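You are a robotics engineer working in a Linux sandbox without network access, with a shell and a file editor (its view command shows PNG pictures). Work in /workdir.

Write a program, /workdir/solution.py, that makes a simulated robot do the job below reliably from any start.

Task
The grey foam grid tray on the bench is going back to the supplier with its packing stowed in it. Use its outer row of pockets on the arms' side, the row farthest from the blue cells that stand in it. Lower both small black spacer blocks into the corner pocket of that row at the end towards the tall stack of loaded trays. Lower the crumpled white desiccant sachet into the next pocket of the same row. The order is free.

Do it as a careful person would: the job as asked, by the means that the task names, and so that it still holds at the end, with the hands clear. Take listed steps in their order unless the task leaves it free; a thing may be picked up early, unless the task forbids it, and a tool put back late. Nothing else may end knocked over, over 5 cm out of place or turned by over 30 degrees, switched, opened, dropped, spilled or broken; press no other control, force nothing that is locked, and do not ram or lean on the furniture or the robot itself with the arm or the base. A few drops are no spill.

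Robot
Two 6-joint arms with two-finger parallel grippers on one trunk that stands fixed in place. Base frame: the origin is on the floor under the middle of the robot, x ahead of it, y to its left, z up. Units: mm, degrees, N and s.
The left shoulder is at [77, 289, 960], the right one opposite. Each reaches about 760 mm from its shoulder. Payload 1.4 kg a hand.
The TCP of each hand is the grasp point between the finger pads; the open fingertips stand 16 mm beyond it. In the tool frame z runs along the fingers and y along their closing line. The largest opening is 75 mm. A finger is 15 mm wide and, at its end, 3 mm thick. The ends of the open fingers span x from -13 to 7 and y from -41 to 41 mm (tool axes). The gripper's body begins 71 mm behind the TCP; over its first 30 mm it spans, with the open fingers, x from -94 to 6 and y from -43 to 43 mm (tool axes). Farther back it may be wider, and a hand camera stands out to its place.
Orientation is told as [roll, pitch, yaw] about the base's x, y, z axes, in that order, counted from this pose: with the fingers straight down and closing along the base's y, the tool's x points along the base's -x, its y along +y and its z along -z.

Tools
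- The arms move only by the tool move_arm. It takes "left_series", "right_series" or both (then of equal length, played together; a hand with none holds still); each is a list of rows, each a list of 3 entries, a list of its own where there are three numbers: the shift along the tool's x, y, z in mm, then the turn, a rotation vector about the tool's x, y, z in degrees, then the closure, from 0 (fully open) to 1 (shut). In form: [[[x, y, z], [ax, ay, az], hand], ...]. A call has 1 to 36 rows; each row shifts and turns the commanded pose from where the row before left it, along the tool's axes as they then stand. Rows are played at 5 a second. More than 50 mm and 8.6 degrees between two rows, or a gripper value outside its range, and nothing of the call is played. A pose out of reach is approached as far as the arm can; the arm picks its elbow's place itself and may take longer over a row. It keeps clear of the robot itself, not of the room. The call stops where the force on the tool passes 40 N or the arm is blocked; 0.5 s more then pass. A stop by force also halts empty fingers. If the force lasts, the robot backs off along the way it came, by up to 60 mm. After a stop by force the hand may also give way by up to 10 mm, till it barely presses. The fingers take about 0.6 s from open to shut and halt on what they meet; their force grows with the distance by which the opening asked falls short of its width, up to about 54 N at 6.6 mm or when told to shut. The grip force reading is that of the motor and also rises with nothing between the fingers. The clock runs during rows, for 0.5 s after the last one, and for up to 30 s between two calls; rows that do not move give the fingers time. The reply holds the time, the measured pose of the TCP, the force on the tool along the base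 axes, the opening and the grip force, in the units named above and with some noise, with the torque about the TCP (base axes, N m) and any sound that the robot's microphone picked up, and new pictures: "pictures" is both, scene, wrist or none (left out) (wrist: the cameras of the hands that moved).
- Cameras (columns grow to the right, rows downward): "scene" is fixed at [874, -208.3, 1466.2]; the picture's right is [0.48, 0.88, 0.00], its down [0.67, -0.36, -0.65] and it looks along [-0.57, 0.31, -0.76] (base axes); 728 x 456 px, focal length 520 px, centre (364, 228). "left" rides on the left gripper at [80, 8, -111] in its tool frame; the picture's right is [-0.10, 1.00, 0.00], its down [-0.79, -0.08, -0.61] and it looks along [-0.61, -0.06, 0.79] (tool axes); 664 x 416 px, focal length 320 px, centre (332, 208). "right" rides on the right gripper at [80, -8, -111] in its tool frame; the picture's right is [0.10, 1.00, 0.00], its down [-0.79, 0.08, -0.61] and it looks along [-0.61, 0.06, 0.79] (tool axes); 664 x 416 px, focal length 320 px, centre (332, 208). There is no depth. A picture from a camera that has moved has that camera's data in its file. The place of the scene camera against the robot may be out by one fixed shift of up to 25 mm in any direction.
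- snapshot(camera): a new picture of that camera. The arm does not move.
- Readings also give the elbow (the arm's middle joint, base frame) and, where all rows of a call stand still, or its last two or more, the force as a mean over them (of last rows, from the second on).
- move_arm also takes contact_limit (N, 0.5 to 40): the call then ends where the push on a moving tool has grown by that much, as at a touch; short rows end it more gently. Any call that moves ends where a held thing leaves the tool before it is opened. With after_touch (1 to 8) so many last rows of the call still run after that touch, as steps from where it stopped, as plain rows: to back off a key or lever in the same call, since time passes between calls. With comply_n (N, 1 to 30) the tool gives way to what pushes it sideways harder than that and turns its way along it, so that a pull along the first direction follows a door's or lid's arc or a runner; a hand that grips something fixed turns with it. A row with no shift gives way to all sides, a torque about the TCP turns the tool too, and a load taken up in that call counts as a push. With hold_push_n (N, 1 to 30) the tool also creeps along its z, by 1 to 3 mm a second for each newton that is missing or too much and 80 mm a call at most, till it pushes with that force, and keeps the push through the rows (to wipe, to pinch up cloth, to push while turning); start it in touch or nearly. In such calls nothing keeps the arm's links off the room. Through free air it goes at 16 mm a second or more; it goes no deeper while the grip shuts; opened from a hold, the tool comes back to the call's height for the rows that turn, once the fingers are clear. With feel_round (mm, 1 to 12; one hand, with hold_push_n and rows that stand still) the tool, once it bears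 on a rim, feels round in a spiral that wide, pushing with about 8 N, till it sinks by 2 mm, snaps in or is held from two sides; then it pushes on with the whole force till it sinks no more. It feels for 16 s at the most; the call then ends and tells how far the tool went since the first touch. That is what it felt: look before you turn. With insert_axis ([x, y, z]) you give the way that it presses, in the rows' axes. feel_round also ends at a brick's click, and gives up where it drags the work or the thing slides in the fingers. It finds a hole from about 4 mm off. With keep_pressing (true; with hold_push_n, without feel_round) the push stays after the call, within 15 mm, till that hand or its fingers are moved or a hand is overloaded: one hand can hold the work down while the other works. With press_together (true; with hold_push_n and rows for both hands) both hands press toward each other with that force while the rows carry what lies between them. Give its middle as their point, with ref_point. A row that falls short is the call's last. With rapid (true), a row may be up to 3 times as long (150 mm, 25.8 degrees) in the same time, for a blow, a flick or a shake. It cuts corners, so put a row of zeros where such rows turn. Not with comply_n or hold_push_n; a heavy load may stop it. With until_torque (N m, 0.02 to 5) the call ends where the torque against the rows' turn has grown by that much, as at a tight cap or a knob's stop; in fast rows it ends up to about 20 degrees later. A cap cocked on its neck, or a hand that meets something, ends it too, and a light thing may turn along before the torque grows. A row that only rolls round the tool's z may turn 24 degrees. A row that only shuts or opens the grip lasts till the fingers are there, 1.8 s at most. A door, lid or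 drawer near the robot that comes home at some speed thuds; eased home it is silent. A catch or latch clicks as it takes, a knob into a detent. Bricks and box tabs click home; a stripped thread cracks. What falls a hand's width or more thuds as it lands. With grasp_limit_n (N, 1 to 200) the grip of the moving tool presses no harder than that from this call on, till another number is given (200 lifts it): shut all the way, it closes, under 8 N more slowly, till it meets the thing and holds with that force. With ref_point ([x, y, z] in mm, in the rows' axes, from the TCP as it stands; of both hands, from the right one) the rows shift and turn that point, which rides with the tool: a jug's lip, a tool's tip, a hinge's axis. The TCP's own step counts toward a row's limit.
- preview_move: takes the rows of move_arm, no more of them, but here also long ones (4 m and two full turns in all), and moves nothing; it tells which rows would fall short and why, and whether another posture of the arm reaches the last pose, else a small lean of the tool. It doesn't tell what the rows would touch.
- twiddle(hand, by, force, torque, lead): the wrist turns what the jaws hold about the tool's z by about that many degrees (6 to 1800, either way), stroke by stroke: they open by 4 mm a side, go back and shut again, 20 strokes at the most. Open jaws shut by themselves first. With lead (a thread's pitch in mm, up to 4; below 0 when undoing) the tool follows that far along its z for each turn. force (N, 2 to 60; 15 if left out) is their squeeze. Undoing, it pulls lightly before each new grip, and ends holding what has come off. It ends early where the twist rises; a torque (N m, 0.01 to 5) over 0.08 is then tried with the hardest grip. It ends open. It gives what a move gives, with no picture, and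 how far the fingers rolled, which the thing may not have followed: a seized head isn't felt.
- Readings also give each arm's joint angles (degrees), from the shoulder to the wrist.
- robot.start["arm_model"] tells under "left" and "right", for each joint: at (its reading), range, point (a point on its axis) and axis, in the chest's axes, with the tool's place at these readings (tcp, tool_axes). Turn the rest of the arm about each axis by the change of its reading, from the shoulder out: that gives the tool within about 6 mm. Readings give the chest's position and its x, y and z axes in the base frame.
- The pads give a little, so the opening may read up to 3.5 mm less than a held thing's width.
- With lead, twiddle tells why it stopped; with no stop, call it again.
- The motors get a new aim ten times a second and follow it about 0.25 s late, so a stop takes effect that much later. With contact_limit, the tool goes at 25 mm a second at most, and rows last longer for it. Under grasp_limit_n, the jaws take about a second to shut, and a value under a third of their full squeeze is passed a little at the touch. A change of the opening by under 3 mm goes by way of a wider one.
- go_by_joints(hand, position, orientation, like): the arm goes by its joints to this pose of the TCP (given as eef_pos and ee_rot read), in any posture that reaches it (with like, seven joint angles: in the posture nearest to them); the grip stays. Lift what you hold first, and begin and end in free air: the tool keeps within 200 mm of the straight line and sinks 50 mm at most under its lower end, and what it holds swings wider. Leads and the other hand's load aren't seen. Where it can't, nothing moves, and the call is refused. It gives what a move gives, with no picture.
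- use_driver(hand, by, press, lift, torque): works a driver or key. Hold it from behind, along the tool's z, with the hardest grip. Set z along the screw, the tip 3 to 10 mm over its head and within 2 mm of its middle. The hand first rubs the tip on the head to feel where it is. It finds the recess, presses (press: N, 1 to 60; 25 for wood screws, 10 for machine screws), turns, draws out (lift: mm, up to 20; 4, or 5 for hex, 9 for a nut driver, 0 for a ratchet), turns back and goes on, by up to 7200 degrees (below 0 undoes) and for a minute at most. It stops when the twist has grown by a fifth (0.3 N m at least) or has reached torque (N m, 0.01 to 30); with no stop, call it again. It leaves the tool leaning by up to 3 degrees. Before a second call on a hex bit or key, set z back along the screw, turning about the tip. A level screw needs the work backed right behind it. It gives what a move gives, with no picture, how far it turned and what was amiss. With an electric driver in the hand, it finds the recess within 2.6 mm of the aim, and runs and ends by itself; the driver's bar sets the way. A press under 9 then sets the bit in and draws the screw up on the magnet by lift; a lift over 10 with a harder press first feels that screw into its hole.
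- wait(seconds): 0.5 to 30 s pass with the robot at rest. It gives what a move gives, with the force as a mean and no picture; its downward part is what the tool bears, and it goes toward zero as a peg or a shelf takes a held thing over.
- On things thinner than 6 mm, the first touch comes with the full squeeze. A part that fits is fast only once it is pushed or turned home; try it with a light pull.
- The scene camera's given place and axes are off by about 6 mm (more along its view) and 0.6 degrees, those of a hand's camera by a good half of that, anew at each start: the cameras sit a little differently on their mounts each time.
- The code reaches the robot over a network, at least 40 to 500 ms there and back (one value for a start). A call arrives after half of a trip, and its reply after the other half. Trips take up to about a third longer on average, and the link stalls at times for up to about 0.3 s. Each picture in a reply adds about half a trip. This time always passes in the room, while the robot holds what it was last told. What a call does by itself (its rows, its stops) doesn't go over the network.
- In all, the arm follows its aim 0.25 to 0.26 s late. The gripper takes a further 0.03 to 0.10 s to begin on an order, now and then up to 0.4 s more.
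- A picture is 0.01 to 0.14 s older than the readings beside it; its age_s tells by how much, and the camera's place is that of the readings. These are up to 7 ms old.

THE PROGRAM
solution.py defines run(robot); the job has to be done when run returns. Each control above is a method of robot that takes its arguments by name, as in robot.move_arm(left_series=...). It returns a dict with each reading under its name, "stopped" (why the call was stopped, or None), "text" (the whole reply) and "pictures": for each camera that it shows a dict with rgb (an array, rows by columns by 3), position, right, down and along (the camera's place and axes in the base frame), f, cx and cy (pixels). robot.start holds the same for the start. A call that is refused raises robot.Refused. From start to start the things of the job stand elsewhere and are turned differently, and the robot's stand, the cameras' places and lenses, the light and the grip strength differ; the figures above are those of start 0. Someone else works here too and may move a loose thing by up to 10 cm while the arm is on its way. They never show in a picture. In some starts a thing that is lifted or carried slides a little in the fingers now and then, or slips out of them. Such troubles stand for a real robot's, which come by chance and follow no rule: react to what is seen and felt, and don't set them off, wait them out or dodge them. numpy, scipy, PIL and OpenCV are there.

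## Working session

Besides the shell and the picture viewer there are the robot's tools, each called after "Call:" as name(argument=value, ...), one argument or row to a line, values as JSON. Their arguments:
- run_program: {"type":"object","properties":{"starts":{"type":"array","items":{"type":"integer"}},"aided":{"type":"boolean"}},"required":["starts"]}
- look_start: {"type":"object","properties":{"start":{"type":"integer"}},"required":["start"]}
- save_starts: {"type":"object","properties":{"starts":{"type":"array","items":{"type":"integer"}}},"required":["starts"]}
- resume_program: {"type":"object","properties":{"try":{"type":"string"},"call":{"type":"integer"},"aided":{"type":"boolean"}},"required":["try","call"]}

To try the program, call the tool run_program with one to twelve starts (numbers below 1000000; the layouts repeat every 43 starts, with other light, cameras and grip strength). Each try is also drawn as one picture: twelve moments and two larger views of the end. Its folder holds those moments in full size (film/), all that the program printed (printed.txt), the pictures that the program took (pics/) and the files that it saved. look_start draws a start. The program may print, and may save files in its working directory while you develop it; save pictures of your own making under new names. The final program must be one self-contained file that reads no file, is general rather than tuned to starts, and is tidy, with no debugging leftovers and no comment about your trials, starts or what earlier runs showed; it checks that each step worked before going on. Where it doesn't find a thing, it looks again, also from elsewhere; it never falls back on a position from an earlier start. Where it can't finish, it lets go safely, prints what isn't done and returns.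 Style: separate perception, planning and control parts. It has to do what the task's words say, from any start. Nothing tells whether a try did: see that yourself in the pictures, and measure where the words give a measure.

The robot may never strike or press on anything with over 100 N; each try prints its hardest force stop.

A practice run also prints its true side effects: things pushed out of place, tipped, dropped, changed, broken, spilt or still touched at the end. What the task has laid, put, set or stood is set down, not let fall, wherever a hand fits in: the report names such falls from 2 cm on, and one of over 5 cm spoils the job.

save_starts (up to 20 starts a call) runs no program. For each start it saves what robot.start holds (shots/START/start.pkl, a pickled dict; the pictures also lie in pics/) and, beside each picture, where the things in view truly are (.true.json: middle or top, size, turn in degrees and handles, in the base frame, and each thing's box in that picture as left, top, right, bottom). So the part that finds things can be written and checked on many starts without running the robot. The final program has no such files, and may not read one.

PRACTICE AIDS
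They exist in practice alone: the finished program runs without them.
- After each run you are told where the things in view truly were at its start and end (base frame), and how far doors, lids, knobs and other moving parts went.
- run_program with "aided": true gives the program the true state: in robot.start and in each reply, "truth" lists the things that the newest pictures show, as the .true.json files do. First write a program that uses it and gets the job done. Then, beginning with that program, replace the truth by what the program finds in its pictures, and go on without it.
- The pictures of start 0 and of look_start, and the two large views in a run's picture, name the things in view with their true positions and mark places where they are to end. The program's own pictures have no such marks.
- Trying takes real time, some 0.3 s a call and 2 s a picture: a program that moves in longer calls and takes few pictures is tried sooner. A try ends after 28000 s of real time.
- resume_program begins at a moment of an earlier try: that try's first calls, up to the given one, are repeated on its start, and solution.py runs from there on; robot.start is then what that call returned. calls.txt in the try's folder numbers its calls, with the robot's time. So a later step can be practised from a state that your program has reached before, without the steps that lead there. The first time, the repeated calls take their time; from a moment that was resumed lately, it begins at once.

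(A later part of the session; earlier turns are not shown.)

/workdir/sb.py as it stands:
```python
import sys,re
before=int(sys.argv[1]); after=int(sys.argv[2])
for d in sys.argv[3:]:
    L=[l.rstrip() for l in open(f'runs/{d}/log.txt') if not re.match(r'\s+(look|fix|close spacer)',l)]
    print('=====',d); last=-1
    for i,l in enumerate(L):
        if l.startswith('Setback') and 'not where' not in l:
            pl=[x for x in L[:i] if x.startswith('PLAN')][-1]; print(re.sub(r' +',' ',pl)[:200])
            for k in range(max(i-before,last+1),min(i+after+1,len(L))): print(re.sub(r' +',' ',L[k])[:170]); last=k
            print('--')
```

```bash
cd /workdir; for s in 47 60; do echo == $s; grep -E "^(PLAN|Setback)|NONE|found|refind desicc|look" runs/021_start$s/log.txt | sed 's/  */ /g' | cut -c1-150 | awk '/^ look/{l=$2" "$3; next}{print l": "$0}' | head -42; done
```

```text
== 47
0 right:  found ['desicc [159. -66.5 28.5] yaw 0 up 1.0 half [25. 47.5] q 0.51'] 0.0s
0 right:  found ['spacer [ -95.1 -252.5 -83.6] yaw -32 up 1.0 half [17.5 13.5] q 1.00', 'spacer [ 63.4 -179.9 -84. ] yaw -42 up 1.0 half [17.5 13.5] q 0.99'] 1
3 scene:  found ['desicc [159. -66.5 28.5] yaw 0 up 1.0 half [25. 47.5] q 0.69'] 0.3s
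4 left:  refind NONE desicc [159. -66.5 28.5] yaw 0 up 1.0 half [25. 47.5] q 0.69 moved None
5 left:  found ['desicc [122. -84. 25.] yaw 90 up 0.0 half [25. 47.5] q 0.23'] 0.1s
6 left:  found ['desicc [-38. 130.6 -6.5] yaw 0 up 0.9 half [25. 47.5] q 0.00'] 0.2s
7 right:  found ['desicc [159. -66.5 28.5] yaw 0 up 1.0 half [25. 47.5] q 0.80'] 0.0s
7 right: PLAN ('left', 'desicc [159. -66.5 28.5] yaw 0 up 1.0 half [25. 47.5] q 0.80', 4.8, -54.0) [-6. 17. 41. 0. 0. 14. 15. 0. 0. 11. 0. 0. -1. 1. 4.] 1.1s
10 left:  close NONE desicc [159. -66.5 28.5] yaw 0 up 1.0 half [25. 47.5] q 0.80 moved None
10 left: Setback: the desiccant sachet is not where it was
11 left:  refind NONE desicc [159. -66.5 28.5] yaw 0 up 1.0 half [25. 47.5] q 0.80 moved None
12 left:  refind NONE desicc [159. -66.5 28.5] yaw 0 up 1.0 half [25. 47.5] q 0.80 moved None
13 left:  found ['desicc [130. -36. 25.] yaw 0 up 0.0 half [25. 47.5] q 0.12'] 0.1s
14 left:  found ['desicc [18. -6. -6.5] yaw 0 up 0.9 half [25. 47.5] q 0.00'] 0.1s
15 scene:  found ['desicc [159. -66.5 28.5] yaw 0 up 1.0 half [25. 47.5] q 0.72'] 0.4s
16 left:  refind NONE desicc [159. -66.5 28.5] yaw 0 up 1.0 half [25. 47.5] q 0.72 moved None
17 left:  found ['desicc [114. -68. 25.] yaw 0 up 0.0 half [25. 47.5] q 0.24'] 0.1s
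18 left:  found ['desicc [-38. 6. -6.5] yaw 0 up 0.9 half [25. 47.5] q 0.00'] 0.2s
19 right:  found ['desicc [159. -66.5 28.5] yaw 0 up 1.0 half [25. 47.5] q 0.78'] 0.0s
20 right:  refind desicc [159. -66.5 28.5] yaw 0 up 1.0 half [25. 47.5] q 0.76 moved [0. 0. 0.]
20 right: PLAN ('left', 'desicc [159. -66.5 28.5] yaw 0 up 1.0 half [25. 47.5] q 0.76', 4.6, -54.0) [-6. 10. 40. -0. 0. 13. 5. -0. 0. -7. 0. 2. 1. -1. 3.] 1.2s
22 left:  close NONE desicc [159. -66.5 28.5] yaw 0 up 1.0 half [25. 47.5] q 0.76 moved None
22 left: Setback: the desiccant sachet is not where it was
23 left:  refind NONE desicc [159. -66.5 28.5] yaw 0 up 1.0 half [25. 47.5] q 0.76 moved None
24 left:  found ['desicc [130. -52. 25.] yaw 0 up 0.0 half [25. 47.5] q 0.13'] 0.1s
25 left:  found ['desicc [-134. -244. -73.] yaw 90 up 0.0 half [25. 47.5] q -0.08'] 0.0s
26 scene:  found ['desicc [159. -66.5 28.5] yaw 0 up 1.0 half [25. 47.5] q 0.69'] 0.3s
27 left:  refind NONE desicc [159. -66.5 28.5] yaw 0 up 1.0 half [25. 47.5] q 0.69 moved None
28 left:  found ['desicc [ 218. -116. -73.] yaw 90 up 0.0 half [25. 47.5] q 0.48'] 0.2s
29 left:  found ['desicc [ -78. -236. -73.] yaw 90 up 0.0 half [25. 47.5] q 0.13'] 0.3s
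30 right:  found ['desicc [159. -66.5 28.5] yaw 0 up 1.0 half [25. 47.5] q 0.84'] 0.0s
30 right: PLAN ('right', 'desicc [159. -66.5 28.5] yaw 0 up 1.0 half [25. 47.5] q 0.84', 13.6, -54.0) [ -5. 17. 54. -0. -0. 13. 9. 0. 0. -17. -4. 11. 8. 10. 6.]
35 left:  refind NONE desicc [ -2.4 121. -6.5] yaw 10 up 1.0 half [25. 47.5] q 0.00 moved None
36 scene:  refind desicc [ -2.4 121. -6.5] yaw 10 up 1.0 half [25. 47.5] q 0.55 moved [0. 0. 0.]
36 scene: PLAN ('left', 'spacer [ -94. -252.5 -82.9] yaw -32 up 1.0 half [17.5 13.5] q 0.90', 1.3, -54.0) [-6. 13. 17. 0. 0. 12. 1. 1. 0. 38. -1. 1. -5. -1. 1.]
39 left: Setback: stopped in row 3 (left hand): the held thing left the tool; the commanded pose is now the measured one
40 left:  found ['spacer [ -96.2 -220. -83.8] yaw -4 up 1.0 half [17.5 13.5] q 1.00'] 1.3s
41 left: PLAN ('left', 'spacer [ -96.5 -219.5 -83.4] yaw -4 up 1.0 half [17.5 13.5] q 1.00', 1.1, -54.0) [-3. 13. 13. -1. -1. 13. -3. 0. 1. 39. -0. 0. -5. -0. 
46 left: PLAN ('right', 'spacer [ 65.3 -179.6 -83. ] yaw -42 up 1.0 half [17.5 13.5] q 0.99', 2.5, -54.0) [ 1. 11. 22. 4. 3. 11. -4. 1. 0. -42. 1. 0. 2. 1. 3.]
51 right: PLAN None 0.0s
52 scene:  refind desicc [ -2.4 121. -6.5] yaw 10 up 1.0 half [25. 47.5] q 0.64 moved [0. 0. 0.]
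52 scene:  refind NONE spacer [-42.5 2.4 -40.6] yaw -1 up 1.0 half [17.5 13.5] q 0.50 moved None
== 60
0 right:  found ['desicc [159. -66.5 28.5] yaw 0 up 1.0 half [25. 47.5] q 0.78'] 0.0s
0 right:  found ['spacer [ 37.9 -277.4 -84.3] yaw -29 up 1.0 half [17.5 13.5] q 1.00', 'spacer [ -64.4 -253.8 -83.5] yaw -27 up 1.0 half [17.5 13.5] q 0.99'] 1
3 left:  refind NONE desicc [159. -66.5 28.5] yaw 0 up 1.0 half [25. 47.5] q 0.78 moved None
4 scene:  found ['desicc [159. -66.5 28.5] yaw 0 up 1.0 half [25. 47.5] q 0.80'] 0.2s
5 left:  refind NONE desicc [159. -66.5 28.5] yaw 0 up 1.0 half [25. 47.5] q 0.80 moved None
6 left:  found ['desicc [130. -60. 25.] yaw 0 up 0.0 half [25. 47.5] q 0.27'] 0.1s
7 left:  found ['desicc [-30. 243.2 -6.5] yaw 0 up 0.9 half [25. 47.5] q 0.00'] 0.1s
8 right:  found ['desicc [138. -60. 25.] yaw 0 up 0.0 half [25. 47.5] q 0.41'] 0.0s
9 right:  found ['desicc [159. -66.5 28.5] yaw 0 up 1.0 half [25. 47.5] q 0.00'] 0.1s
10 left:  found ['desicc [122. -52. 25.] yaw 0 up 0.0 half [25. 47.5] q 0.23'] 0.1s
11 left:  found ['desicc [138. -28. 25.] yaw 0 up 0.0 half [25. 47.5] q 0.46'] 0.2s
12 right:  found ['desicc [-134. -260. -73.] yaw 0 up 0.0 half [25. 47.5] q -0.10'] 0.0s
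12 right: PLAN ('left', 'spacer [ -63.6 -253.2 -83.5] yaw -26 up 1.0 half [17.5 13.5] q 0.91', 1.3, -54.0) [-7. 13. 18. -0. 0. 12. -3. -1. 1. 39. 0. -1. -6. 1. 
18 right:  found ['desicc [-14. -12. -6.5] yaw 0 up 0.9 half [25. 47.5] q -0.00'] 0.0s
19 right:  found ['desicc [159. -66.5 28.5] yaw 0 up 1.0 half [25. 47.5] q 0.71'] 0.0s
20 left:  refind NONE desicc [159. -66.5 28.5] yaw 0 up 1.0 half [25. 47.5] q 0.71 moved None
21 scene:  found ['desicc [159. -66.5 28.5] yaw 0 up 1.0 half [25. 47.5] q 0.81'] 0.2s
21 scene: PLAN ('left', 'desicc [159. -66.5 28.5] yaw 0 up 1.0 half [25. 47.5] q 0.81', 4.7, -54.0) [-11. 9. 40. 0. -0. 13. 7. 0. 0. 3. 0. 1. -1. -1. 5.] 1.1s
26 left:  refind desicc [ 0.5 125. -6.5] yaw 0 up 1.0 half [25. 47.5] q 0.54 moved [0. 0. 0.]
26 left: PLAN ('right', 'spacer [ 39.9 -277.2 -83.3] yaw -29 up 1.0 half [17.5 13.5] q 0.90', 1.6, -54.0) [ -3. 12. 26. 0. -0. 12. -1. 1. 1. -40. 0. 0. 1. 0. 3
29 right:  close NONE spacer [ 37.1 -275. -83.4] yaw -29 up 1.0 half [17.5 13.5] q 1.00 moved None
29 right: Setback: the spacer block is not where it was
30 right:  refind NONE spacer [ 39.9 -277.2 -83.3] yaw -29 up 1.0 half [17.5 13.5] q 0.90 moved None
31 right:  refind NONE spacer [ 39.9 -277.2 -83.3] yaw -29 up 1.0 half [17.5 13.5] q 0.90 moved None
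32 right:  found ['spacer [ 119.9 -284.2 -84.4] yaw -26 up 1.0 half [17.5 13.5] q 0.97'] 1.2s
33 right: PLAN ('right', 'spacer [ 120.9 -284. -84. ] yaw -25 up 1.0 half [17.5 13.5] q 0.97', 1.9, -54.0) [ -2. 12. 24. 0. 0. 12. -3. 3. 0. -40. 1. 1. 2. 1. 3.
38 left: PLAN None 0.0s
39 scene:  refind NONE spacer [ 42. 1. -40.4] yaw 0 up 1.0 half [17.5 13.5] q 0.63 moved None
40 left:  refind desicc [ 0.5 125. -6.5] yaw 0 up 1.0 half [25. 47.5] q 0.86 moved [0. 0. 0.]
40 left: cpu 21 looks 41
```

```bash
cd /workdir && python3 sb.py 3 3 021_start62 021_start55 | cut -c1-150
```

```text
===== 021_start62
PLAN ('left', 'spacer [ -46.4 -297.4 -82.7] yaw -85 up 1.0 half [17.5 13.5] q 1.00', 2.0, -54.0) [-9. 12. 28. 1. 0. 14. -1. 2. 1. 39. -1. 3. -7. -3. 0
 slide l to [ -48.4 -285.6 -68.8] miss [-1.2 0.8 0.6 0.3 0.2 0.2] lag [-0.1 0.6 6.7] F [ 0.8 -0.2 0.4] op 63.0 t 110.3
 shut 34.8 16.2
 STOP stopped in row 5 (left hand): the held thing left the tool; the commanded pose is now the measured one F [-0.5, 0.1, -0.1] op 0.0 at [ -52.2 -26
Setback: stopped in row 5 (left hand): the held thing left the tool; the commanded pose is now the measured one
 STOP stopped in row 1 (left hand): the held thing left the tool; the commanded pose is now the measured one F [0.8, -0.4, 0.2] op 0.0 at [ -52.6 -270
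Setback: stopped in row 1 (left hand): the held thing left the tool; the commanded pose is now the measured one
 slide l to [ -49.4 -215. 55.7] miss [ 0. 0.9 -1.2 -0. -0.4 -0.1] lag [ 0.8 -0.6 -7.7] F [ 4.9 -4.3 -0.2] op 0.0 t 128.0
--
PLAN ('left', 'spacer [ -46.4 -297.4 -82.7] yaw -85 up 1.0 half [17.5 13.5] q 1.00', 2.0, -54.0) [-9. 12. 28. 1. 0. 14. -1. 2. 1. 39. -1. 3. -7. -3. 0
 travel l to [-174.9 -243.4 171.4] arch (0,) miss [0.1 0.1 0. ] op 75.0 t 133.3
 found ['spacer [ -49.1 -284.7 -83.7] yaw -83 up 1.0 half [17.5 13.5] q 0.98'] 1.1s
--
PLAN ('left', 'spacer [ 98.2 -233.5 -84.1] yaw -42 up 1.0 half [17.5 13.5] q 0.99', 3.8, -54.0) [-12. 11. 40. 5. 0. 12. 6. -3. 0. 40. -1. 3. -9. -5. 4
 slide l to [ 80.6 -224.3 -73.6] miss [ 0.6 0.7 0.6 0. -0.1 -0.1] lag [2.8 0.5 6.6] F [-6.7 4.3 2.4] op 61.8 t 177.1
 shut 35.1 16.4
 STOP stopped in row 3 (left hand): the held thing left the tool; the commanded pose is now the measured one F [0.8, -0.1, 0.5] op 0.0 at [ 85.3 -204.
Setback: stopped in row 3 (left hand): the held thing left the tool; the commanded pose is now the measured one
 slide l to [ 86.2 -180.8 52.2] miss [-0.4 -0.2 1.7 -0.1 -0.1 -0.1] lag [ -3.8 -1.1 -11.6] F [11.6 -6.8 -0.3] op 0.0 t 193.1
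 travel l to [ -54.6 -176.1 155.6] arch (0,) miss [ 1.4 -1.2 -3.9] op 75.0 t 196.8
 found ['spacer [ 87.3 -162.4 -79.9] yaw -58 up 1.0 half [13.5 17.5] q 0.92'] 0.9s
--
PLAN ('right', 'spacer [ 87.1 -161.4 -79.9] yaw 122 up 1.0 half [13.5 17.5] q 1.00', 10.4, -54.0) [ -3. 13. 32. -10. -17. 13. 6. 7. 0. -42. 1. 2. 6. 5
 slide r to [ 84. -166.2 -70.3] miss [-0.2 -0.5 -0.3 -0.2 -0. -0.1] lag [ 1.5 -2.7 4.9] F [-7.4 -2.9 1.1] op 56.7 t 364.1
 STOP stopped in row 1 (right hand): the held thing left the tool; the commanded pose is now the measured one F [2.4, 0.8, 0.0] op 26.7 at [ 83.9 -166
 open 56.918056780242935 56.7
Setback: stopped in row 1 (right hand): the held thing left the tool; the commanded pose is now the measured one
 slide r to [ 76. -233.9 45. ] miss [-0.1 -0.3 -0.4 0. -0.1 0.1] lag [-1.7 0.1 -8.9] F [ 5.7 1.1 -1.4] op 56.7 t 377.1
 travel r to [ 13.1 -179. 84. ] arch (0,) miss [-0.6 -0.2 2.1] op 74.7 t 383.8
 refind spacer [ 90.2 -161.8 -80.1] yaw -66 up 1.0 half [13.5 17.5] q 1.00 moved [ 3.1 -0.4 -0.2]
--
===== 021_start55
PLAN ('left', 'spacer [ -80. -228. -82.3] yaw -116 up 1.0 half [17.5 13.5] q 0.99', 1.9, -54.0) [-8. 12. 16. 1. 4. 13. 1. 6. 0. 40. 0. -1. -6. 1. 2.] 
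 slide l to [ -81.4 -220.1 -72.4] miss [ 1.2 -1. 0.2 0. 0.5 0.1] lag [ 0.4 -0.9 4.7] F [ 2.3 -1.5 -0.1] op 61.1 t 111.1
 shut 35.3 16.0
 STOP stopped in row 5 (left hand): the held thing left the tool; the commanded pose is now the measured one F [-1.2, 0.8, -1.3] op 0.0 at [ -83.9 -20
Setback: stopped in row 5 (left hand): the held thing left the tool; the commanded pose is now the measured one
 STOP stopped in row 1 (left hand): the held thing left the tool; the commanded pose is now the measured one F [-0.5, -0.4, -0.9] op 0.0 at [ -84.2 -2
Setback: stopped in row 1 (left hand): the held thing left the tool; the commanded pose is now the measured one
 slide l to [ -82.9 -150.5 52.5] miss [ 0.7 0.5 -0.3 0.1 0.2 0.1] lag [ 0.3 -1.5 -6.4] F [ 3.9 -3.4 -0.9] op 0.0 t 127.9
--
PLAN ('left', 'spacer [ -80. -228. -82.3] yaw -116 up 1.0 half [17.5 13.5] q 0.99', 1.9, -54.0) [-8. 12. 16. 1. 4. 13. 1. 6. 0. 40. 0. -1. -6. 1. 2.] 
 travel l to [-188.6 -182.1 178.6] arch (0,) miss [-0.3 1.5 -0. ] op 75.0 t 134.5
 found ['spacer [ -77.9 -217. -83.8] yaw 66 up 1.0 half [17.5 13.5] q 1.00'] 1.2s
--
PLAN ('right', 'spacer [ -80.6 -215.9 -83.5] yaw 65 up 1.0 half [17.5 13.5] q 1.00', 5.1, -54.0) [ 0. 14. 27. -0. 0. 12. -3. 2. 1. -43. 3. -0. 11. 5. 
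 slide r to [ -81.5 -219.9 -68.2] miss [ 0.3 -0.6 0.1 0.1 0.1 -0.2] lag [-1.2 -1.4 1.9] F [-3.4 -2.3 2.2] op 60.1 t 233.0
 shut 34.4 16.5
 STOP stopped in row 5 (right hand): the held thing left the tool; the commanded pose is now the measured one F [1.9, 1.1, -0.4] op 0.0 at [ -78.5 -19
Setback: stopped in row 5 (right hand): the held thing left the tool; the commanded pose is now the measured one
 slide r to [ -83.7 -153. 57. ] miss [ 1.3 -0.1 0.8 0.1 -0.1 0.1] lag [-1.7 -2.8 -7.9] F [-4.6 -3.4 -1.7] op 0.0 t 247.7
 travel r to [-163.4 -209.4 183.4] arch (0,) miss [-0.9 -0.5 -0.8] op 75.0 t 252.1
 found ['spacer [ -73.3 -204.3 -83.9] yaw 40 up 1.0 half [17.5 13.5] q 0.97'] 1.2s
--
```

```bash
cd /workdir; ls; wc -l parts/*.py; cat parts/d_things.py
```

```text
build.sh
common.py
dev.py
dev_drop.py
err.pkl
feas.py
feas.txt
fit0.pkl
fit0.py
fit1.pkl
fit1.py
fit2.pkl
fit2.py
kin0.py
lib.py
lv.py
mkdrop.py
ov.py
ov2.py
parts
parts_old4
parts_old5
pics
runs
sb.py
sh2.py
sh3.py
sheet.py
shots
slips.py
solution.py
st.py
start0
t_ba.py
t_bench.py
t_blk.py
t_blk2.py
t_brk.py
t_dbg.py
t_err.py
t_err2.py
t_fing.py
t_fr.py
t_hand.py
t_lag.py
t_lag2.py
t_lay.py
t_ov.py
t_plan.py
t_plan2.py
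t_plan3.py
t_rand.py
t_reg.py
t_sa.py
t_sep.py
t_shrink.py
t_stack.py
t_terms.py
tab.py
v
views.pkl
x1.py
x2.py
x3.py
x4.py
xarm.py
xbase.py
  249 parts/a_geometry.py
  335 parts/b_vision.py
   83 parts/c_locator.py
  245 parts/d_things.py
  336 parts/f_planning.py
  168 parts/g_control.py
  299 parts/h_job.py
 1715 total


def box_edge_table():
    """Middle, direction and the two adjoining face normals of a unit box's edges."""
    axes = np.eye(3)
    table = [(a * axes[j] + b * axes[k], axes[i], a * axes[j], b * axes[k])
             for i, j, k in ((0, 1, 2), (1, 2, 0), (2, 0, 1)) for a in (-1, 1) for b in (-1, 1)]
    return [np.array(column) for column in zip(*table)]


BOX_EDGES = box_edge_table()
SURE, LIKELY, PRESENT = 0.8, 0.6, 0.36      # fits that do for a new find, a doubtful one, a thing just set down
EDGE_ROUNDING = 1.0         # by how much a block's rounded edges draw its outline in
BLOCK_FACES = ((BLOCK_HALF, 0.0), (BLOCK_HALF[[0, 2, 1]], 0.08), (BLOCK_HALF[[2, 1, 0]], 0.12))
RESTING_SPREAD = (8.0, 8.0, 2.0, 1.0, 1.0, 10.0)        # how far a block may be from where it is thought
STOWED_SPREAD = (4.0, 4.0, 1.0, 0.5, 0.5, 4.0)
CLOSE_SPREAD = (6.0, 6.0, 2.5, 1.0, 1.0, 4.0)
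HELD_SPREAD = (6.0, 1.0, 5.0, 2.0, 8.0, 2.0)


def box_outline(pose, half, eye, pieces):
    """The edges of a box that show from `eye`, cut into pieces.

    Returns their middles, half runs, directions to the brighter side, and whether they
    are creases between the top and a side rather than part of the silhouette.
    """
    middle, run, first, second = BOX_EDGES
    half = half - EDGE_ROUNDING
    back = np.swapaxes(pose.R, -1, -2)
    local_eye = turn(back, eye - pose.p)[..., None, :]
    sight = unit(local_eye - middle * half)
    facing = np.stack([(sight * first).sum(-1), (sight * second).sum(-1)])
    crease = (facing > 0.12).all(0) & (middle[:, 2] > 0)
    shown = crease | ((facing[0] > 0) != (facing[1] > 0))
    order = np.argsort(~shown, axis=-1, kind="stable")[..., :8]
    shown, crease = (np.take_along_axis(flags, order, -1) for flags in (shown, crease))
    middle, run = middle[order] * half, run[order] * half * shown[..., None]
    bright = unit(np.cross(run, local_eye - middle))
    bright *= np.sign((bright * np.where(crease[..., None], UP, middle)).sum(-1, keepdims=True))
    places = (2 * np.arange(pieces) + 1.0) / pieces - 1
    points = np.concatenate([middle + place * run for place in places], -2)
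    runs, bright = (np.concatenate([vectors] * pieces, -2) @ back for vectors in (run / pieces, bright))
    return pose.apply(points), runs, bright, np.concatenate([crease] * pieces, -1)


def hidden_by_tray(points, eye):
    """Whether the tray stands between points and the eye."""
    rise = np.maximum(eye[2] - points[..., 2:], 1e-6)
    run = (eye - points) * np.clip(-points[..., 2:] / rise, 0, 1)
    middle, _ = pocket_offset(points)
    through_mouth = (np.abs((points + run)[..., :2] - middle) < MOUTH_HALF - 1.5).all(-1)
    across_top = over_tray(points + run + 2.0) | over_tray(points + run / 2 + 2.0)
    return (points[..., 2] < 0) & np.where(over_tray(points), ~through_mouth, across_top)


def hidden_by_things(points, eye, things):
    """Whether any of the things stands between points and the eye."""
    hidden = np.zeros(points.shape[:-1], bool)
    for thing in things:
        start, end = ((p - thing.pose.p) @ thing.pose.R for p in (eye, points))
        run = np.where(np.abs(end - start) < 1e-6, 1e-6, end - start)
        low, high = (-thing.half - 2 - start) / run, (thing.half + 2 - start) / run
        entry, leave = np.minimum(low, high).max(-1), np.maximum(low, high).min(-1)
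        hidden |= (entry < leave) & (entry < 1.6) & (leave > 0)
    return hidden


def in_sight(view, points, others):
    eye = view.pose.p
    return view.sees(view.project(points)) & ~hidden_by_tray(points, eye) & ~hidden_by_things(points, eye, others)


def outline_fit(view, pose, half, others, margin, pieces):
    """How well block poses explain sharp edges round a dark patch; 1 at best."""
    points, runs, bright, _ = box_outline(pose, half, view.pose.p, pieces)
    darker, lighter = (view.sample(view.shade, view.project(points + s * margin * bright)) for s in (-1, 1))
    contrast = np.clip((lighter - darker) / 0.25, -1, 1)
    evidence = np.maximum(contrast, -0.6 * contrast)
    length = np.linalg.norm(np.cross(runs, unit(points - view.pose.p)), axis=-1)
    weight = in_sight(view, points + margin * bright, others) * length / length.sum(-1, keepdims=True)
    return (weight * evidence).sum(-1) / np.maximum(weight.sum(-1), 0.7)


def top_flaws(view, pose, half, others):
    """How much speaks against an even, dark, colourless top at block poses; 0 at best."""
    top = pose.apply(np.array([(x, y, 1) for x in (-0.6, 0, 0.6) for y in (-0.5, 0.5)]) * half)
    shown, pixels = in_sight(view, top, others), view.project(top)
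    shade, tint = view.sample(view.shade, pixels), view.sample(view.tint, pixels)

    def mean(values):
        return (values * shown).sum(-1) / np.maximum(shown.sum(-1), 1)

    uneven = np.clip((mean(np.abs(shade - mean(shade)[..., None])) - 0.07) / 0.2, 0, 1)
    pale = np.clip((mean(shade - view.white + 0.35)) / 0.4, 0, 1)
    coloured = np.clip((np.abs(mean(tint)) - 0.06) / 0.15, 0, 1)
    return uneven + pale + coloured


def fit_outline(view, block, others, spread, reaches):
    """Draw a block onto its edges in the picture, within a spread along its own axes."""
    frame = np.kron(np.eye(2), block.pose.R)
    covariance = frame @ np.diag(np.square(spread)) @ frame.T
    change = np.zeros(6)
    for reach in reaches:
        pose = block.pose.nudged(change)
        points, runs, bright, crease = box_outline(pose, block.half, view.pose.p, 5)
        edges = Edges(points, 0.8 * runs, bright, crease)[in_sight(view, points, others)]
        change = align(view, edges.moved(block.pose @ pose.inverse()), block.pose.p, covariance, [reach], change).change
    pose = block.pose.nudged(change)
    pixel = np.linalg.norm(pose.p - view.pose.p) / view.focal
    return block.at(pose, float(outline_fit(view, pose, block.half, others, 1.0 + 1.3 * pixel, 6)))


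def fit_block(view, block, others, spread=RESTING_SPREAD, reaches=(7, 5, 3, 2)):
    """Fit a block's outline, and judge its top and whether anything bears it."""
    block = fit_outline(view, block, others, spread, reaches)
    ground = ground_level(block.pose.p + box_corners(4.0)).max()
    afloat = block.pose.p[2] - block.half[2] > ground + 20
    return block.at(block.pose, block.quality - float(top_flaws(view, block.pose, block.half, others) + afloat))


def resting_places(xs, ys, half):
    """Poses in which a block with these half sizes can rest on the bench or the tray."""
    x, y, yaw = (grid.ravel() for grid in np.meshgrid(xs, ys, np.arange(-90.0, 90.0, 15.0)))
    level = ground_level(np.stack([x, y], 1))
    poses = Pose(np.stack([x, y, level + half[2]], 1), attitude(yaw))
    reach = np.abs(poses.R[:, :2]) @ half
    in_pocket = (np.abs(pocket_offset(poses.p)[1]) + reach < POCKET_HALF + 6).all(1)
    beside = (poses.p[:, :2] + reach < TRAY_CORNER + 6).any(1)
    return poses[in_pocket | beside | (level == 0)]


def find_blocks(view, low, high, others=(), count=2):
    """The best block-like things whose middles lie between two corners, best first."""
    xs, ys = (np.arange(a, b + 1.0, 7.0) for a, b in zip(low, high))
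    candidates = []
    for half, handicap in BLOCK_FACES:
        poses = resting_places(xs, ys, half)
        tops = poses.p + half[2] * UP
        pixels = view.project(tops)
        dark = (view.sample(view.shade, pixels) < view.white - 0.2) & (np.abs(view.sample(view.tint, pixels)) < 0.12)
        poses = poses[dark & in_sight(view, tops, others)]
        scores = outline_fit(view, poses, half, others, 5.0, 2) - top_flaws(view, poses, half, others)
        for _ in range(4 + 3 * count):
            if not len(scores) or scores.max() < 0.3:
                break
            best = poses[scores.argmax()]
            block = fit_block(view, Thing(BLOCK, best, half), others)
            block.quality -= handicap
            candidates.append(block)
            scores[np.linalg.norm(poses.p - best.p, axis=1) < 13] = -1
    found = []
    for block in sorted(candidates, key=lambda block: -block.quality):
        apart = all(np.linalg.norm(block.pose.p - other.pose.p) > 26 for other in (*others, *found))
        if apart and not hidden_by_things(block.pose.p, view.pose.p, found):
            found.append(block)
    return found[:count]


def sachet_fit(view, pose, others):
    """How well sachet poses explain a bluish, printed patch in grey surroundings; about 1 at best."""
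    size = SACHET_HALF + [3.0, -1.0, 4.0]
    sight = unit(turn(np.swapaxes(pose.R, -1, -2), view.pose.p - pose.p) / size)
    first = unit(np.cross(sight, [0.6, 0.7, 0.4]))
    angles = np.linspace(0, 2 * np.pi, 20, endpoint=False)[:, None]
    ring = (np.cos(angles) * first[..., None, :] + np.sin(angles) * np.cross(sight, first)[..., None, :]) * size
    inside = pose.apply(np.concatenate([ring * part for part in (0.25, 0.55, 0.85)], -2))
    outside = pose.apply(ring + 11.0 * unit(ring))
    means = []
    for points in (outside, inside):
        pixels = view.project(points)
        shown = in_sight(view, points, others) & (view.sample(view.cells, pixels) < 0.01)
        tint = view.sample(view.tint, pixels) * shown
        means.append(np.clip(tint, -0.01, 0.08).sum(-1) / np.maximum(shown.sum(-1), 0.45 * shown.shape[-1]))
    printed = np.clip((tint.max(-1) - 0.05) / 0.06, 0, 1)
    return printed * (means[1] - means[0]) / 0.06


def sachet_places(low, high):
    """Poses in which the sachet can stand in its slot or a pocket, or lie on the tray or the bench."""
    height, thickness = SACHET_HALF[2], SACHET_HALF[1]
    places = [(*SLOT_CENTRE, height - SLOT_DEPTH, 0, 0, 0)]
    for x in np.arange(low[0], high[0], 8.0):
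        for y in PITCH[1] * np.arange(3):
            if abs(pocket_offset(np.array([x, y]))[1][0]) < POCKET_HALF[0] - 45 and x > -POCKET_HALF[0]:
                places += [(x, y + shift, height - POCKET_DEPTH, 0, 0, lean)
                           for shift in (-12, -6, 0, 6, 12) for lean in (-20, 0, 20)]
        for y in np.arange(low[1], high[1], 8.0):
            level = 0.0 if over_tray(np.array([x, y])) else -TRAY_HEIGHT
            places += [(x, y, level + thickness, yaw, 0, 90) for yaw in (0, 90)]
    places = np.array(places)
    return Pose(places[:, :3], attitude(*places[:, 3:].T))


def find_sachet(view, low, high, others):
    """The most sachet-like thing whose middle lies between two corners, in a list."""
    poses = sachet_places(low, high)
    within = ((poses.p[:, :2] >= low) & (poses.p[:, :2] <= high)).all(1)
    poses = poses[within & (view.sample(view.tint, view.project(poses.p + 12 * UP)) > 0.015)]
    if not len(poses.p):
        return []
    lying = np.abs(poses.R[:, 2, 1]) > 0.7
    scores = sachet_fit(view, poses, others) - 0.1 * lying
    return [Thing(SACHET, poses[scores.argmax()], SACHET_HALF, float(scores.max()))]


def find_things(view, kind, low, high, others, count):
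    if kind is SACHET:
        return find_sachet(view, low, high, others)
    return find_blocks(view, low, high, others, count)


def refind(view, thing, others):
    """A known thing as a new view shows it, in its place or near by; None if it does not."""
    least = PRESENT if thing.stowed() else LIKELY
    if thing.kind is SACHET:
        same, enough = thing.at(thing.pose, float(sachet_fit(view, thing.pose, others))), 0.5
    elif thing.stowed():
        same, enough = fit_block(view, thing, others, STOWED_SPREAD, (5, 3, 2)), PRESENT
    else:
        same, enough = fit_block(view, thing, others, RESTING_SPREAD, (11, 7, 5, 3, 2)), SURE
    if same.quality > enough:
        return same
    near_by = find_things(view, thing.kind, thing.pose.p[:2] - 30, thing.pose.p[:2] + 30, others, 1)
    candidates = [other for other in near_by if other.quality > LIKELY] + ([same] if same.quality > least else [])
    return max(candidates, key=lambda candidate: candidate.quality, default=None)


def refind_ahead(view, thing, others, shaded):
    """A thing ahead of the fingers, perhaps in the hand's shadow; None if it is not there."""
    if thing.kind is SACHET:
        return thing if sachet_fit(view, thing.pose, others) > 0.2 else None
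    seen = fit_outline(view, thing, others, CLOSE_SPREAD, (11, 7, 5, 3, 2)) if shaded else refind(view, thing, others)
    if seen is None or seen.quality < (PRESENT if thing.stowed() else 0.5):
        return None
    return next((turned for turned in seen.half_turns() if turned.near(thing, 16.0)), None)


def refind_in_hand(view, load, mount):
    """A held thing in the tool frame, as the hand's camera shows it."""
    if load.kind is not BLOCK:
        return load
    tool = view.pose @ mount.inverse()
    seen = fit_outline(view, load.at(tool @ load.pose), (), HELD_SPREAD, (15, 11, 7, 5, 3, 2))
    return load.at(tool.inverse() @ seen.pose, seen.quality) if seen.quality > 0.55 else load
```

```bash
cd /workdir; cat parts/h_job.py
```

```text
# ======================================================================
# The job
# ======================================================================

class Job:
    """Looks, plans and moves until everything is seen in its pocket."""

    ATTEMPTS = 16
    REGION = (np.array([-190.0, -380.0]), np.array([330.0, 270.0]))
    SURVEY = (((-50, -190, -98), 450), None, ((80, -70, 0), 400), ((-20, 60, -27), 400), ((130, -190, -98), 380),
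              ((-90, -170, -98), 300), ((150, 60, -27), 380), ((-20, 200, -27), 380), ((-30, -290, -98), 380))

    def __init__(self, robot):
        self.robot = robot
        self.arms = {side: Arm(robot, side) for side in SIDE_SIGN}
        self.planners = {}
        self.scene_pose = None
        self.things = []
        self.doubtful = []          # things that need a close look
        self.lost_at = None         # where a thing last went missing
        self.busy = None            # the arm that is not parked
        self.way_out = None         # a free pose to which that arm can slide back
        self.carrying = None        # the transfer whose thing that arm has taken up

    # ---- arms

    @staticmethod
    def parking(side):
        return Pose(np.multiply(PARKED_HAND, [1, SIDE_SIGN[side], 1]), attitude(0.0, 10.0) @ FINGERS_DOWN)

    def travel(self, arm, goal, load=None):
        if self.busy not in (None, arm):
            self.park()
        self.busy = arm
        arch = self.planners[arm.side].arch(arm.pose, goal, arm.opening, self.things, load)
        arm.travel(arm.locator.aim(arm.side, goal), arch, 35.0 if load is None else 20.0)

    def park(self):
        arm = self.busy
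        if arm is not None:
            self.travel(arm, arm.locator.locate(arm.side, self.parking(arm.side)))
            self.busy = None

    def withdraw(self):
        """Take the hand back into free air."""
        if self.way_out is not None:
            self.busy.slide(self.way_out)
            self.way_out = None

    # ---- looking

    def scene_view(self, frame):
        """A view by the fixed camera with the arms masked; `frame` is the base's pose."""
        view = View(self.robot.snapshot(camera="scene")["pictures"]["scene"], self.scene_pose)
        blind_to_arms(view, {side: arm.reading for side, arm in self.arms.items()}, frame)
        return view

    def find_the_tray(self):
        """Find the tray with all cameras, from more places while it stays in doubt."""
        scene_turns = [(0, 0, z) for z in (-4, -2, 0, 2, 4)]
        spins = (-4.5, -1.5, 1.5, 4.5)
        hand_turns = [(x, y, z) for x in spins for y in (-3, 0, 3) for z in spins]
        sightings = []

        def sight(arm, view, reading):
            if lock_on_grid(view, hand_turns):
                sightings.append((arm, view, reading))

        for side, arm in self.arms.items():
            view = View(self.robot.start["pictures"][side])
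            blind_to_hand(view, arm.mount, FULL_OPENING)
            sight(arm, view, arm.reading)
        for side, arm in self.arms.items():
            arm.travel(self.parking(side))
        scene = self.scene_view(Pose())
        along = scene.stated.R[:, 2]
        focus = scene.stated.p + along * (RIM_ABOVE_FLOOR - scene.stated.p[2]) / along[2]
        fixed = [(scene, focus)] if lock_on_grid(scene, scene_turns) else []
        arm = self.arms["right"]
        for x, y in ((300, -60), (300, 60), (380, -120), (260, 0)):
            arm.travel(Pose([x, y, 1010.0], attitude(0.0, 10.0) @ FINGERS_DOWN))
            sight(arm, *arm.picture())
            voters = [(view, reading.p) for _, view, reading in sightings] + fixed
            tray = find_tray([view for view, _ in voters], [anchor for _, anchor in voters])
            if tray is not None:
                break
        else:
            raise Setback("the tray's corner was not found")
        self.busy = arm
        self.scene_pose = scene.pose if fixed else tray.inverse() @ scene.stated
        locator = Locator(tray, {side: tool_reading(self.robot.start, side) for side in SIDE_SIGN})
        for arm, view, reading in sightings:
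            locator.fix(arm.side, reading, view, arm.mount, view.pose)
        for side, arm in self.arms.items():
            arm.locator, self.planners[side] = locator, Planner(side, locator, arm.mount)

    def others(self, thing):
        return [other for other in self.things if other is not thing]

    def missing(self, kind):
        return kind.count - sum(thing.kind is kind for thing in self.things)

    def forget(self, thing):
        self.things.remove(thing)
        self.lost_at = thing.pose.p

    def overview(self):
        """A view by the fixed camera, with the arms out of the way."""
        self.park()
        return self.scene_view(self.arms["right"].locator.tray_pose().inverse())

    def look_at(self, point, distance):
        """A view of a point by the hand that has the easier way to it."""
        options = [(*self.planners[side].viewpoint(np.array(point, float), distance, self.things), arm)
                   for side, arm in self.arms.items()]
        _, goal, arm = min(options, key=lambda option: option[0] + 4.0 * (option[2] is not self.busy))
        arm.closure = 0.0
        self.travel(arm, goal)
        return arm.look(self.things)

    def confirm(self, thing, view):
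        """Update a thing from a view of it; false if the view does not show it."""
        found = refind(view, thing, self.others(thing))
        if found is not None:
            thing.pose, thing.half, thing.quality = found.pose, found.half, found.quality
        return found is not None

    def inspect(self, thing, distance=270.0):
        return self.confirm(thing, self.look_at(thing.pose.p, distance))

    def settle_doubts(self):
        """Take a close look at each doubtful thing, and forget those that it does not show."""
        while self.doubtful:
            thing = self.doubtful.pop()
            if not (self.inspect(thing) or thing.quality > SURE and self.inspect(thing, 420.0)):
                self.forget(thing)

    def search(self, view):
        """Take up the missing things that a view shows."""
        for kind in KINDS:
            if self.missing(kind):
                found = find_things(view, kind, *self.REGION, self.things, self.missing(kind))
                found = [thing for thing in found if thing.quality > LIKELY]
                self.things += found
                self.doubtful += [thing for thing in found if kind is BLOCK or thing.quality < SURE]

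    def survey(self):
        """Look from one place after another until all things are known."""
        self.settle_doubts()
        places = self.SURVEY if self.lost_at is None else (((*self.lost_at[:2], -50), 380), *self.SURVEY)
        for place in places:
            if any(self.missing(kind) for kind in KINDS):
                self.search(self.overview() if place is None else self.look_at(*place))
                self.settle_doubts()
        self.lost_at = None

    def review(self):
        """Look over the stowed things with the hands clear; true if they are all still there."""
        view = self.overview()
        stowed = [thing for thing in self.things if thing.stowed()]
        gone = [thing for thing in stowed
                if not (self.confirm(thing, view) or self.inspect(thing) or self.inspect(thing, 400.0))]
        for thing in gone:
            self.forget(thing)
        return not gone

    # ---- handling

    def approach(self, transfer):
        """Bring the open fingers round a thing, which is also their landmark on the way down."""
        arm, pick, thing = self.arms[transfer.side], transfer.pick, transfer.thing
        arm.closure = 0.0
        self.travel(arm, pick.hover.shifted(Planner.LOOKOUT))
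        arm.look(self.things)
        arm.closure = 1.0 - pick.opening / FULL_OPENING
        arm.slide(pick.hover)
        self.way_out = pick.hover
        back = unit(pick.hover.p - pick.grasp.p)
        for shaded, short_by in ((False, 45.0), (True, 30.0)):
            seen = refind_ahead(arm.look(self.things), thing, self.others(transfer.known), shaded)
            if seen is None:
                raise Setback(f"the {thing.kind.name} is not where it was")
            pick.shift(seen.pose.p - thing.pose.p)
            thing = seen
            if not arm.slide(pick.grasp.shifted(short_by * back), careful=True):
                raise Setback("the hand has met something")
        arm.slide(pick.grasp, corrections=4, careful=True)
        if np.linalg.norm(arm.pose.p - pick.grasp.p) > 6.5:
            raise Setback(f"the fingers did not get round the {thing.kind.name}")

    def grasp(self, transfer):
        arm, thing = self.arms[transfer.side], transfer.thing
        least, most = np.multiply(thing.kind.widths, 2 * thing.half[1])
        try:
            arm.shut(thing.kind.force)
            if not least < arm.opening < most:
                raise Setback(f"the grip on the {thing.kind.name} was not sound")
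        except Setback:
            arm.open_to(transfer.pick.opening)
            raise
        self.way_out = transfer.pick.lifted

    def deliver(self, transfer):
        """Lift the held thing, carry it over its target and lower it there; returns its pose."""
        arm, planner, thing = self.arms[transfer.side], self.planners[transfer.side], transfer.thing
        load = thing.at(transfer.pick.held)
        self.withdraw()
        place = planner.setting_down(transfer, load.pose, self.things)
        self.travel(arm, place.above.shifted(6.0 * UP), load)
        for most_height in (13.0, 13.0, 32.0):
            if not arm.holds():
                raise Setback(f"the {thing.kind.name} is no longer held")
            load = refind_in_hand(arm.look(self.things, load), load, arm.mount)
            place = planner.setting_down(transfer, load.pose, self.things)
            arm.slide(place.above, corrections=0)
            self.way_out = place.above
            arm.slide(place.release, careful=True)
            if arm.holds() and arm.pose.p[2] - place.release.p[2] < most_height:
                return arm.pose @ load.pose
            self.withdraw()
        raise Setback(f"the {thing.kind.name} does not go into its pocket")

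    def put_back(self, transfer):
        """Set a thing that could not be stowed down where it was taken from."""
        arm, pick = self.arms[transfer.side], transfer.pick
        self.withdraw()
        self.travel(arm, pick.lifted, transfer.thing.at(pick.held))
        try:
            arm.slide(pick.grasp, careful=True)
        finally:
            arm.open_to(pick.opening)
            self.way_out = pick.hover

    def free_the_hand(self):
        """After a setback, put back what the hand still holds and take it into free air."""
        if self.carrying is not None:
            if self.busy.holds():
                self.put_back(self.carrying)
            self.carrying, self.lost_at = None, self.busy.pose.p
        self.withdraw()

    def carry_out(self, transfer):
        arm, thing = self.arms[transfer.side], transfer.thing
        self.doubtful = [transfer.known]
        self.approach(transfer)
        self.grasp(transfer)
        self.forget(self.doubtful.pop())
        self.carrying = transfer
        rest = self.deliver(transfer)
        self.carrying = None
        arm.open_to(2 * thing.half[1] + RELEASE_GAP)
        yaw = np.degrees(np.arctan2(rest.R[1, 0], rest.R[0, 0]))
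        placed = thing.at(Pose([*rest.p[:2], transfer.target.floor + thing.half[2]], attitude(yaw)))
        self.things.append(placed)
        self.withdraw()
        if not (self.inspect(placed) or self.confirm(placed, self.overview()) or self.inspect(placed, 400.0)):
            self.forget(placed)
            raise Setback(f"the {thing.kind.name} is not seen where it was set down")

    def work(self):
        self.find_the_tray()
        failures, idle_rounds = [], 0
        for _ in range(self.ATTEMPTS):
            transfer = None
            try:
                self.free_the_hand()
                self.survey()
                transfer = next_transfer(self.planners, self.things, failures)
                if transfer is not None:
                    self.carry_out(transfer)
                elif self.review():
                    idle_rounds += 1
                    if not self.undone() or idle_rounds > 1:
                        break
                    self.doubtful = [thing for thing in self.things if not thing.stowed()]
            except Setback as setback:
                print("Setback:", setback)
                for arm in self.arms.values():          # a stop resets the command of the parked arm too
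                    arm.astray |= arm is not self.busy
                if transfer is not None:
                    failures.append(transfer)
        self.free_the_hand()
        self.park()

    def undone(self):
        stowed = [thing.kind for thing in self.things if thing.stowed()]
        return [f"{kind.count - stowed.count(kind)} of {kind.count} {kind.name}"
                for kind in KINDS if stowed.count(kind) < kind.count]


def run(robot):
    job = Job(robot)
    try:
        job.work()
    except Setback as setback:
        print("Giving up:", setback)
    print("Not stowed: " + ", ".join(job.undone()) if job.undone() else "All stowed.")
```

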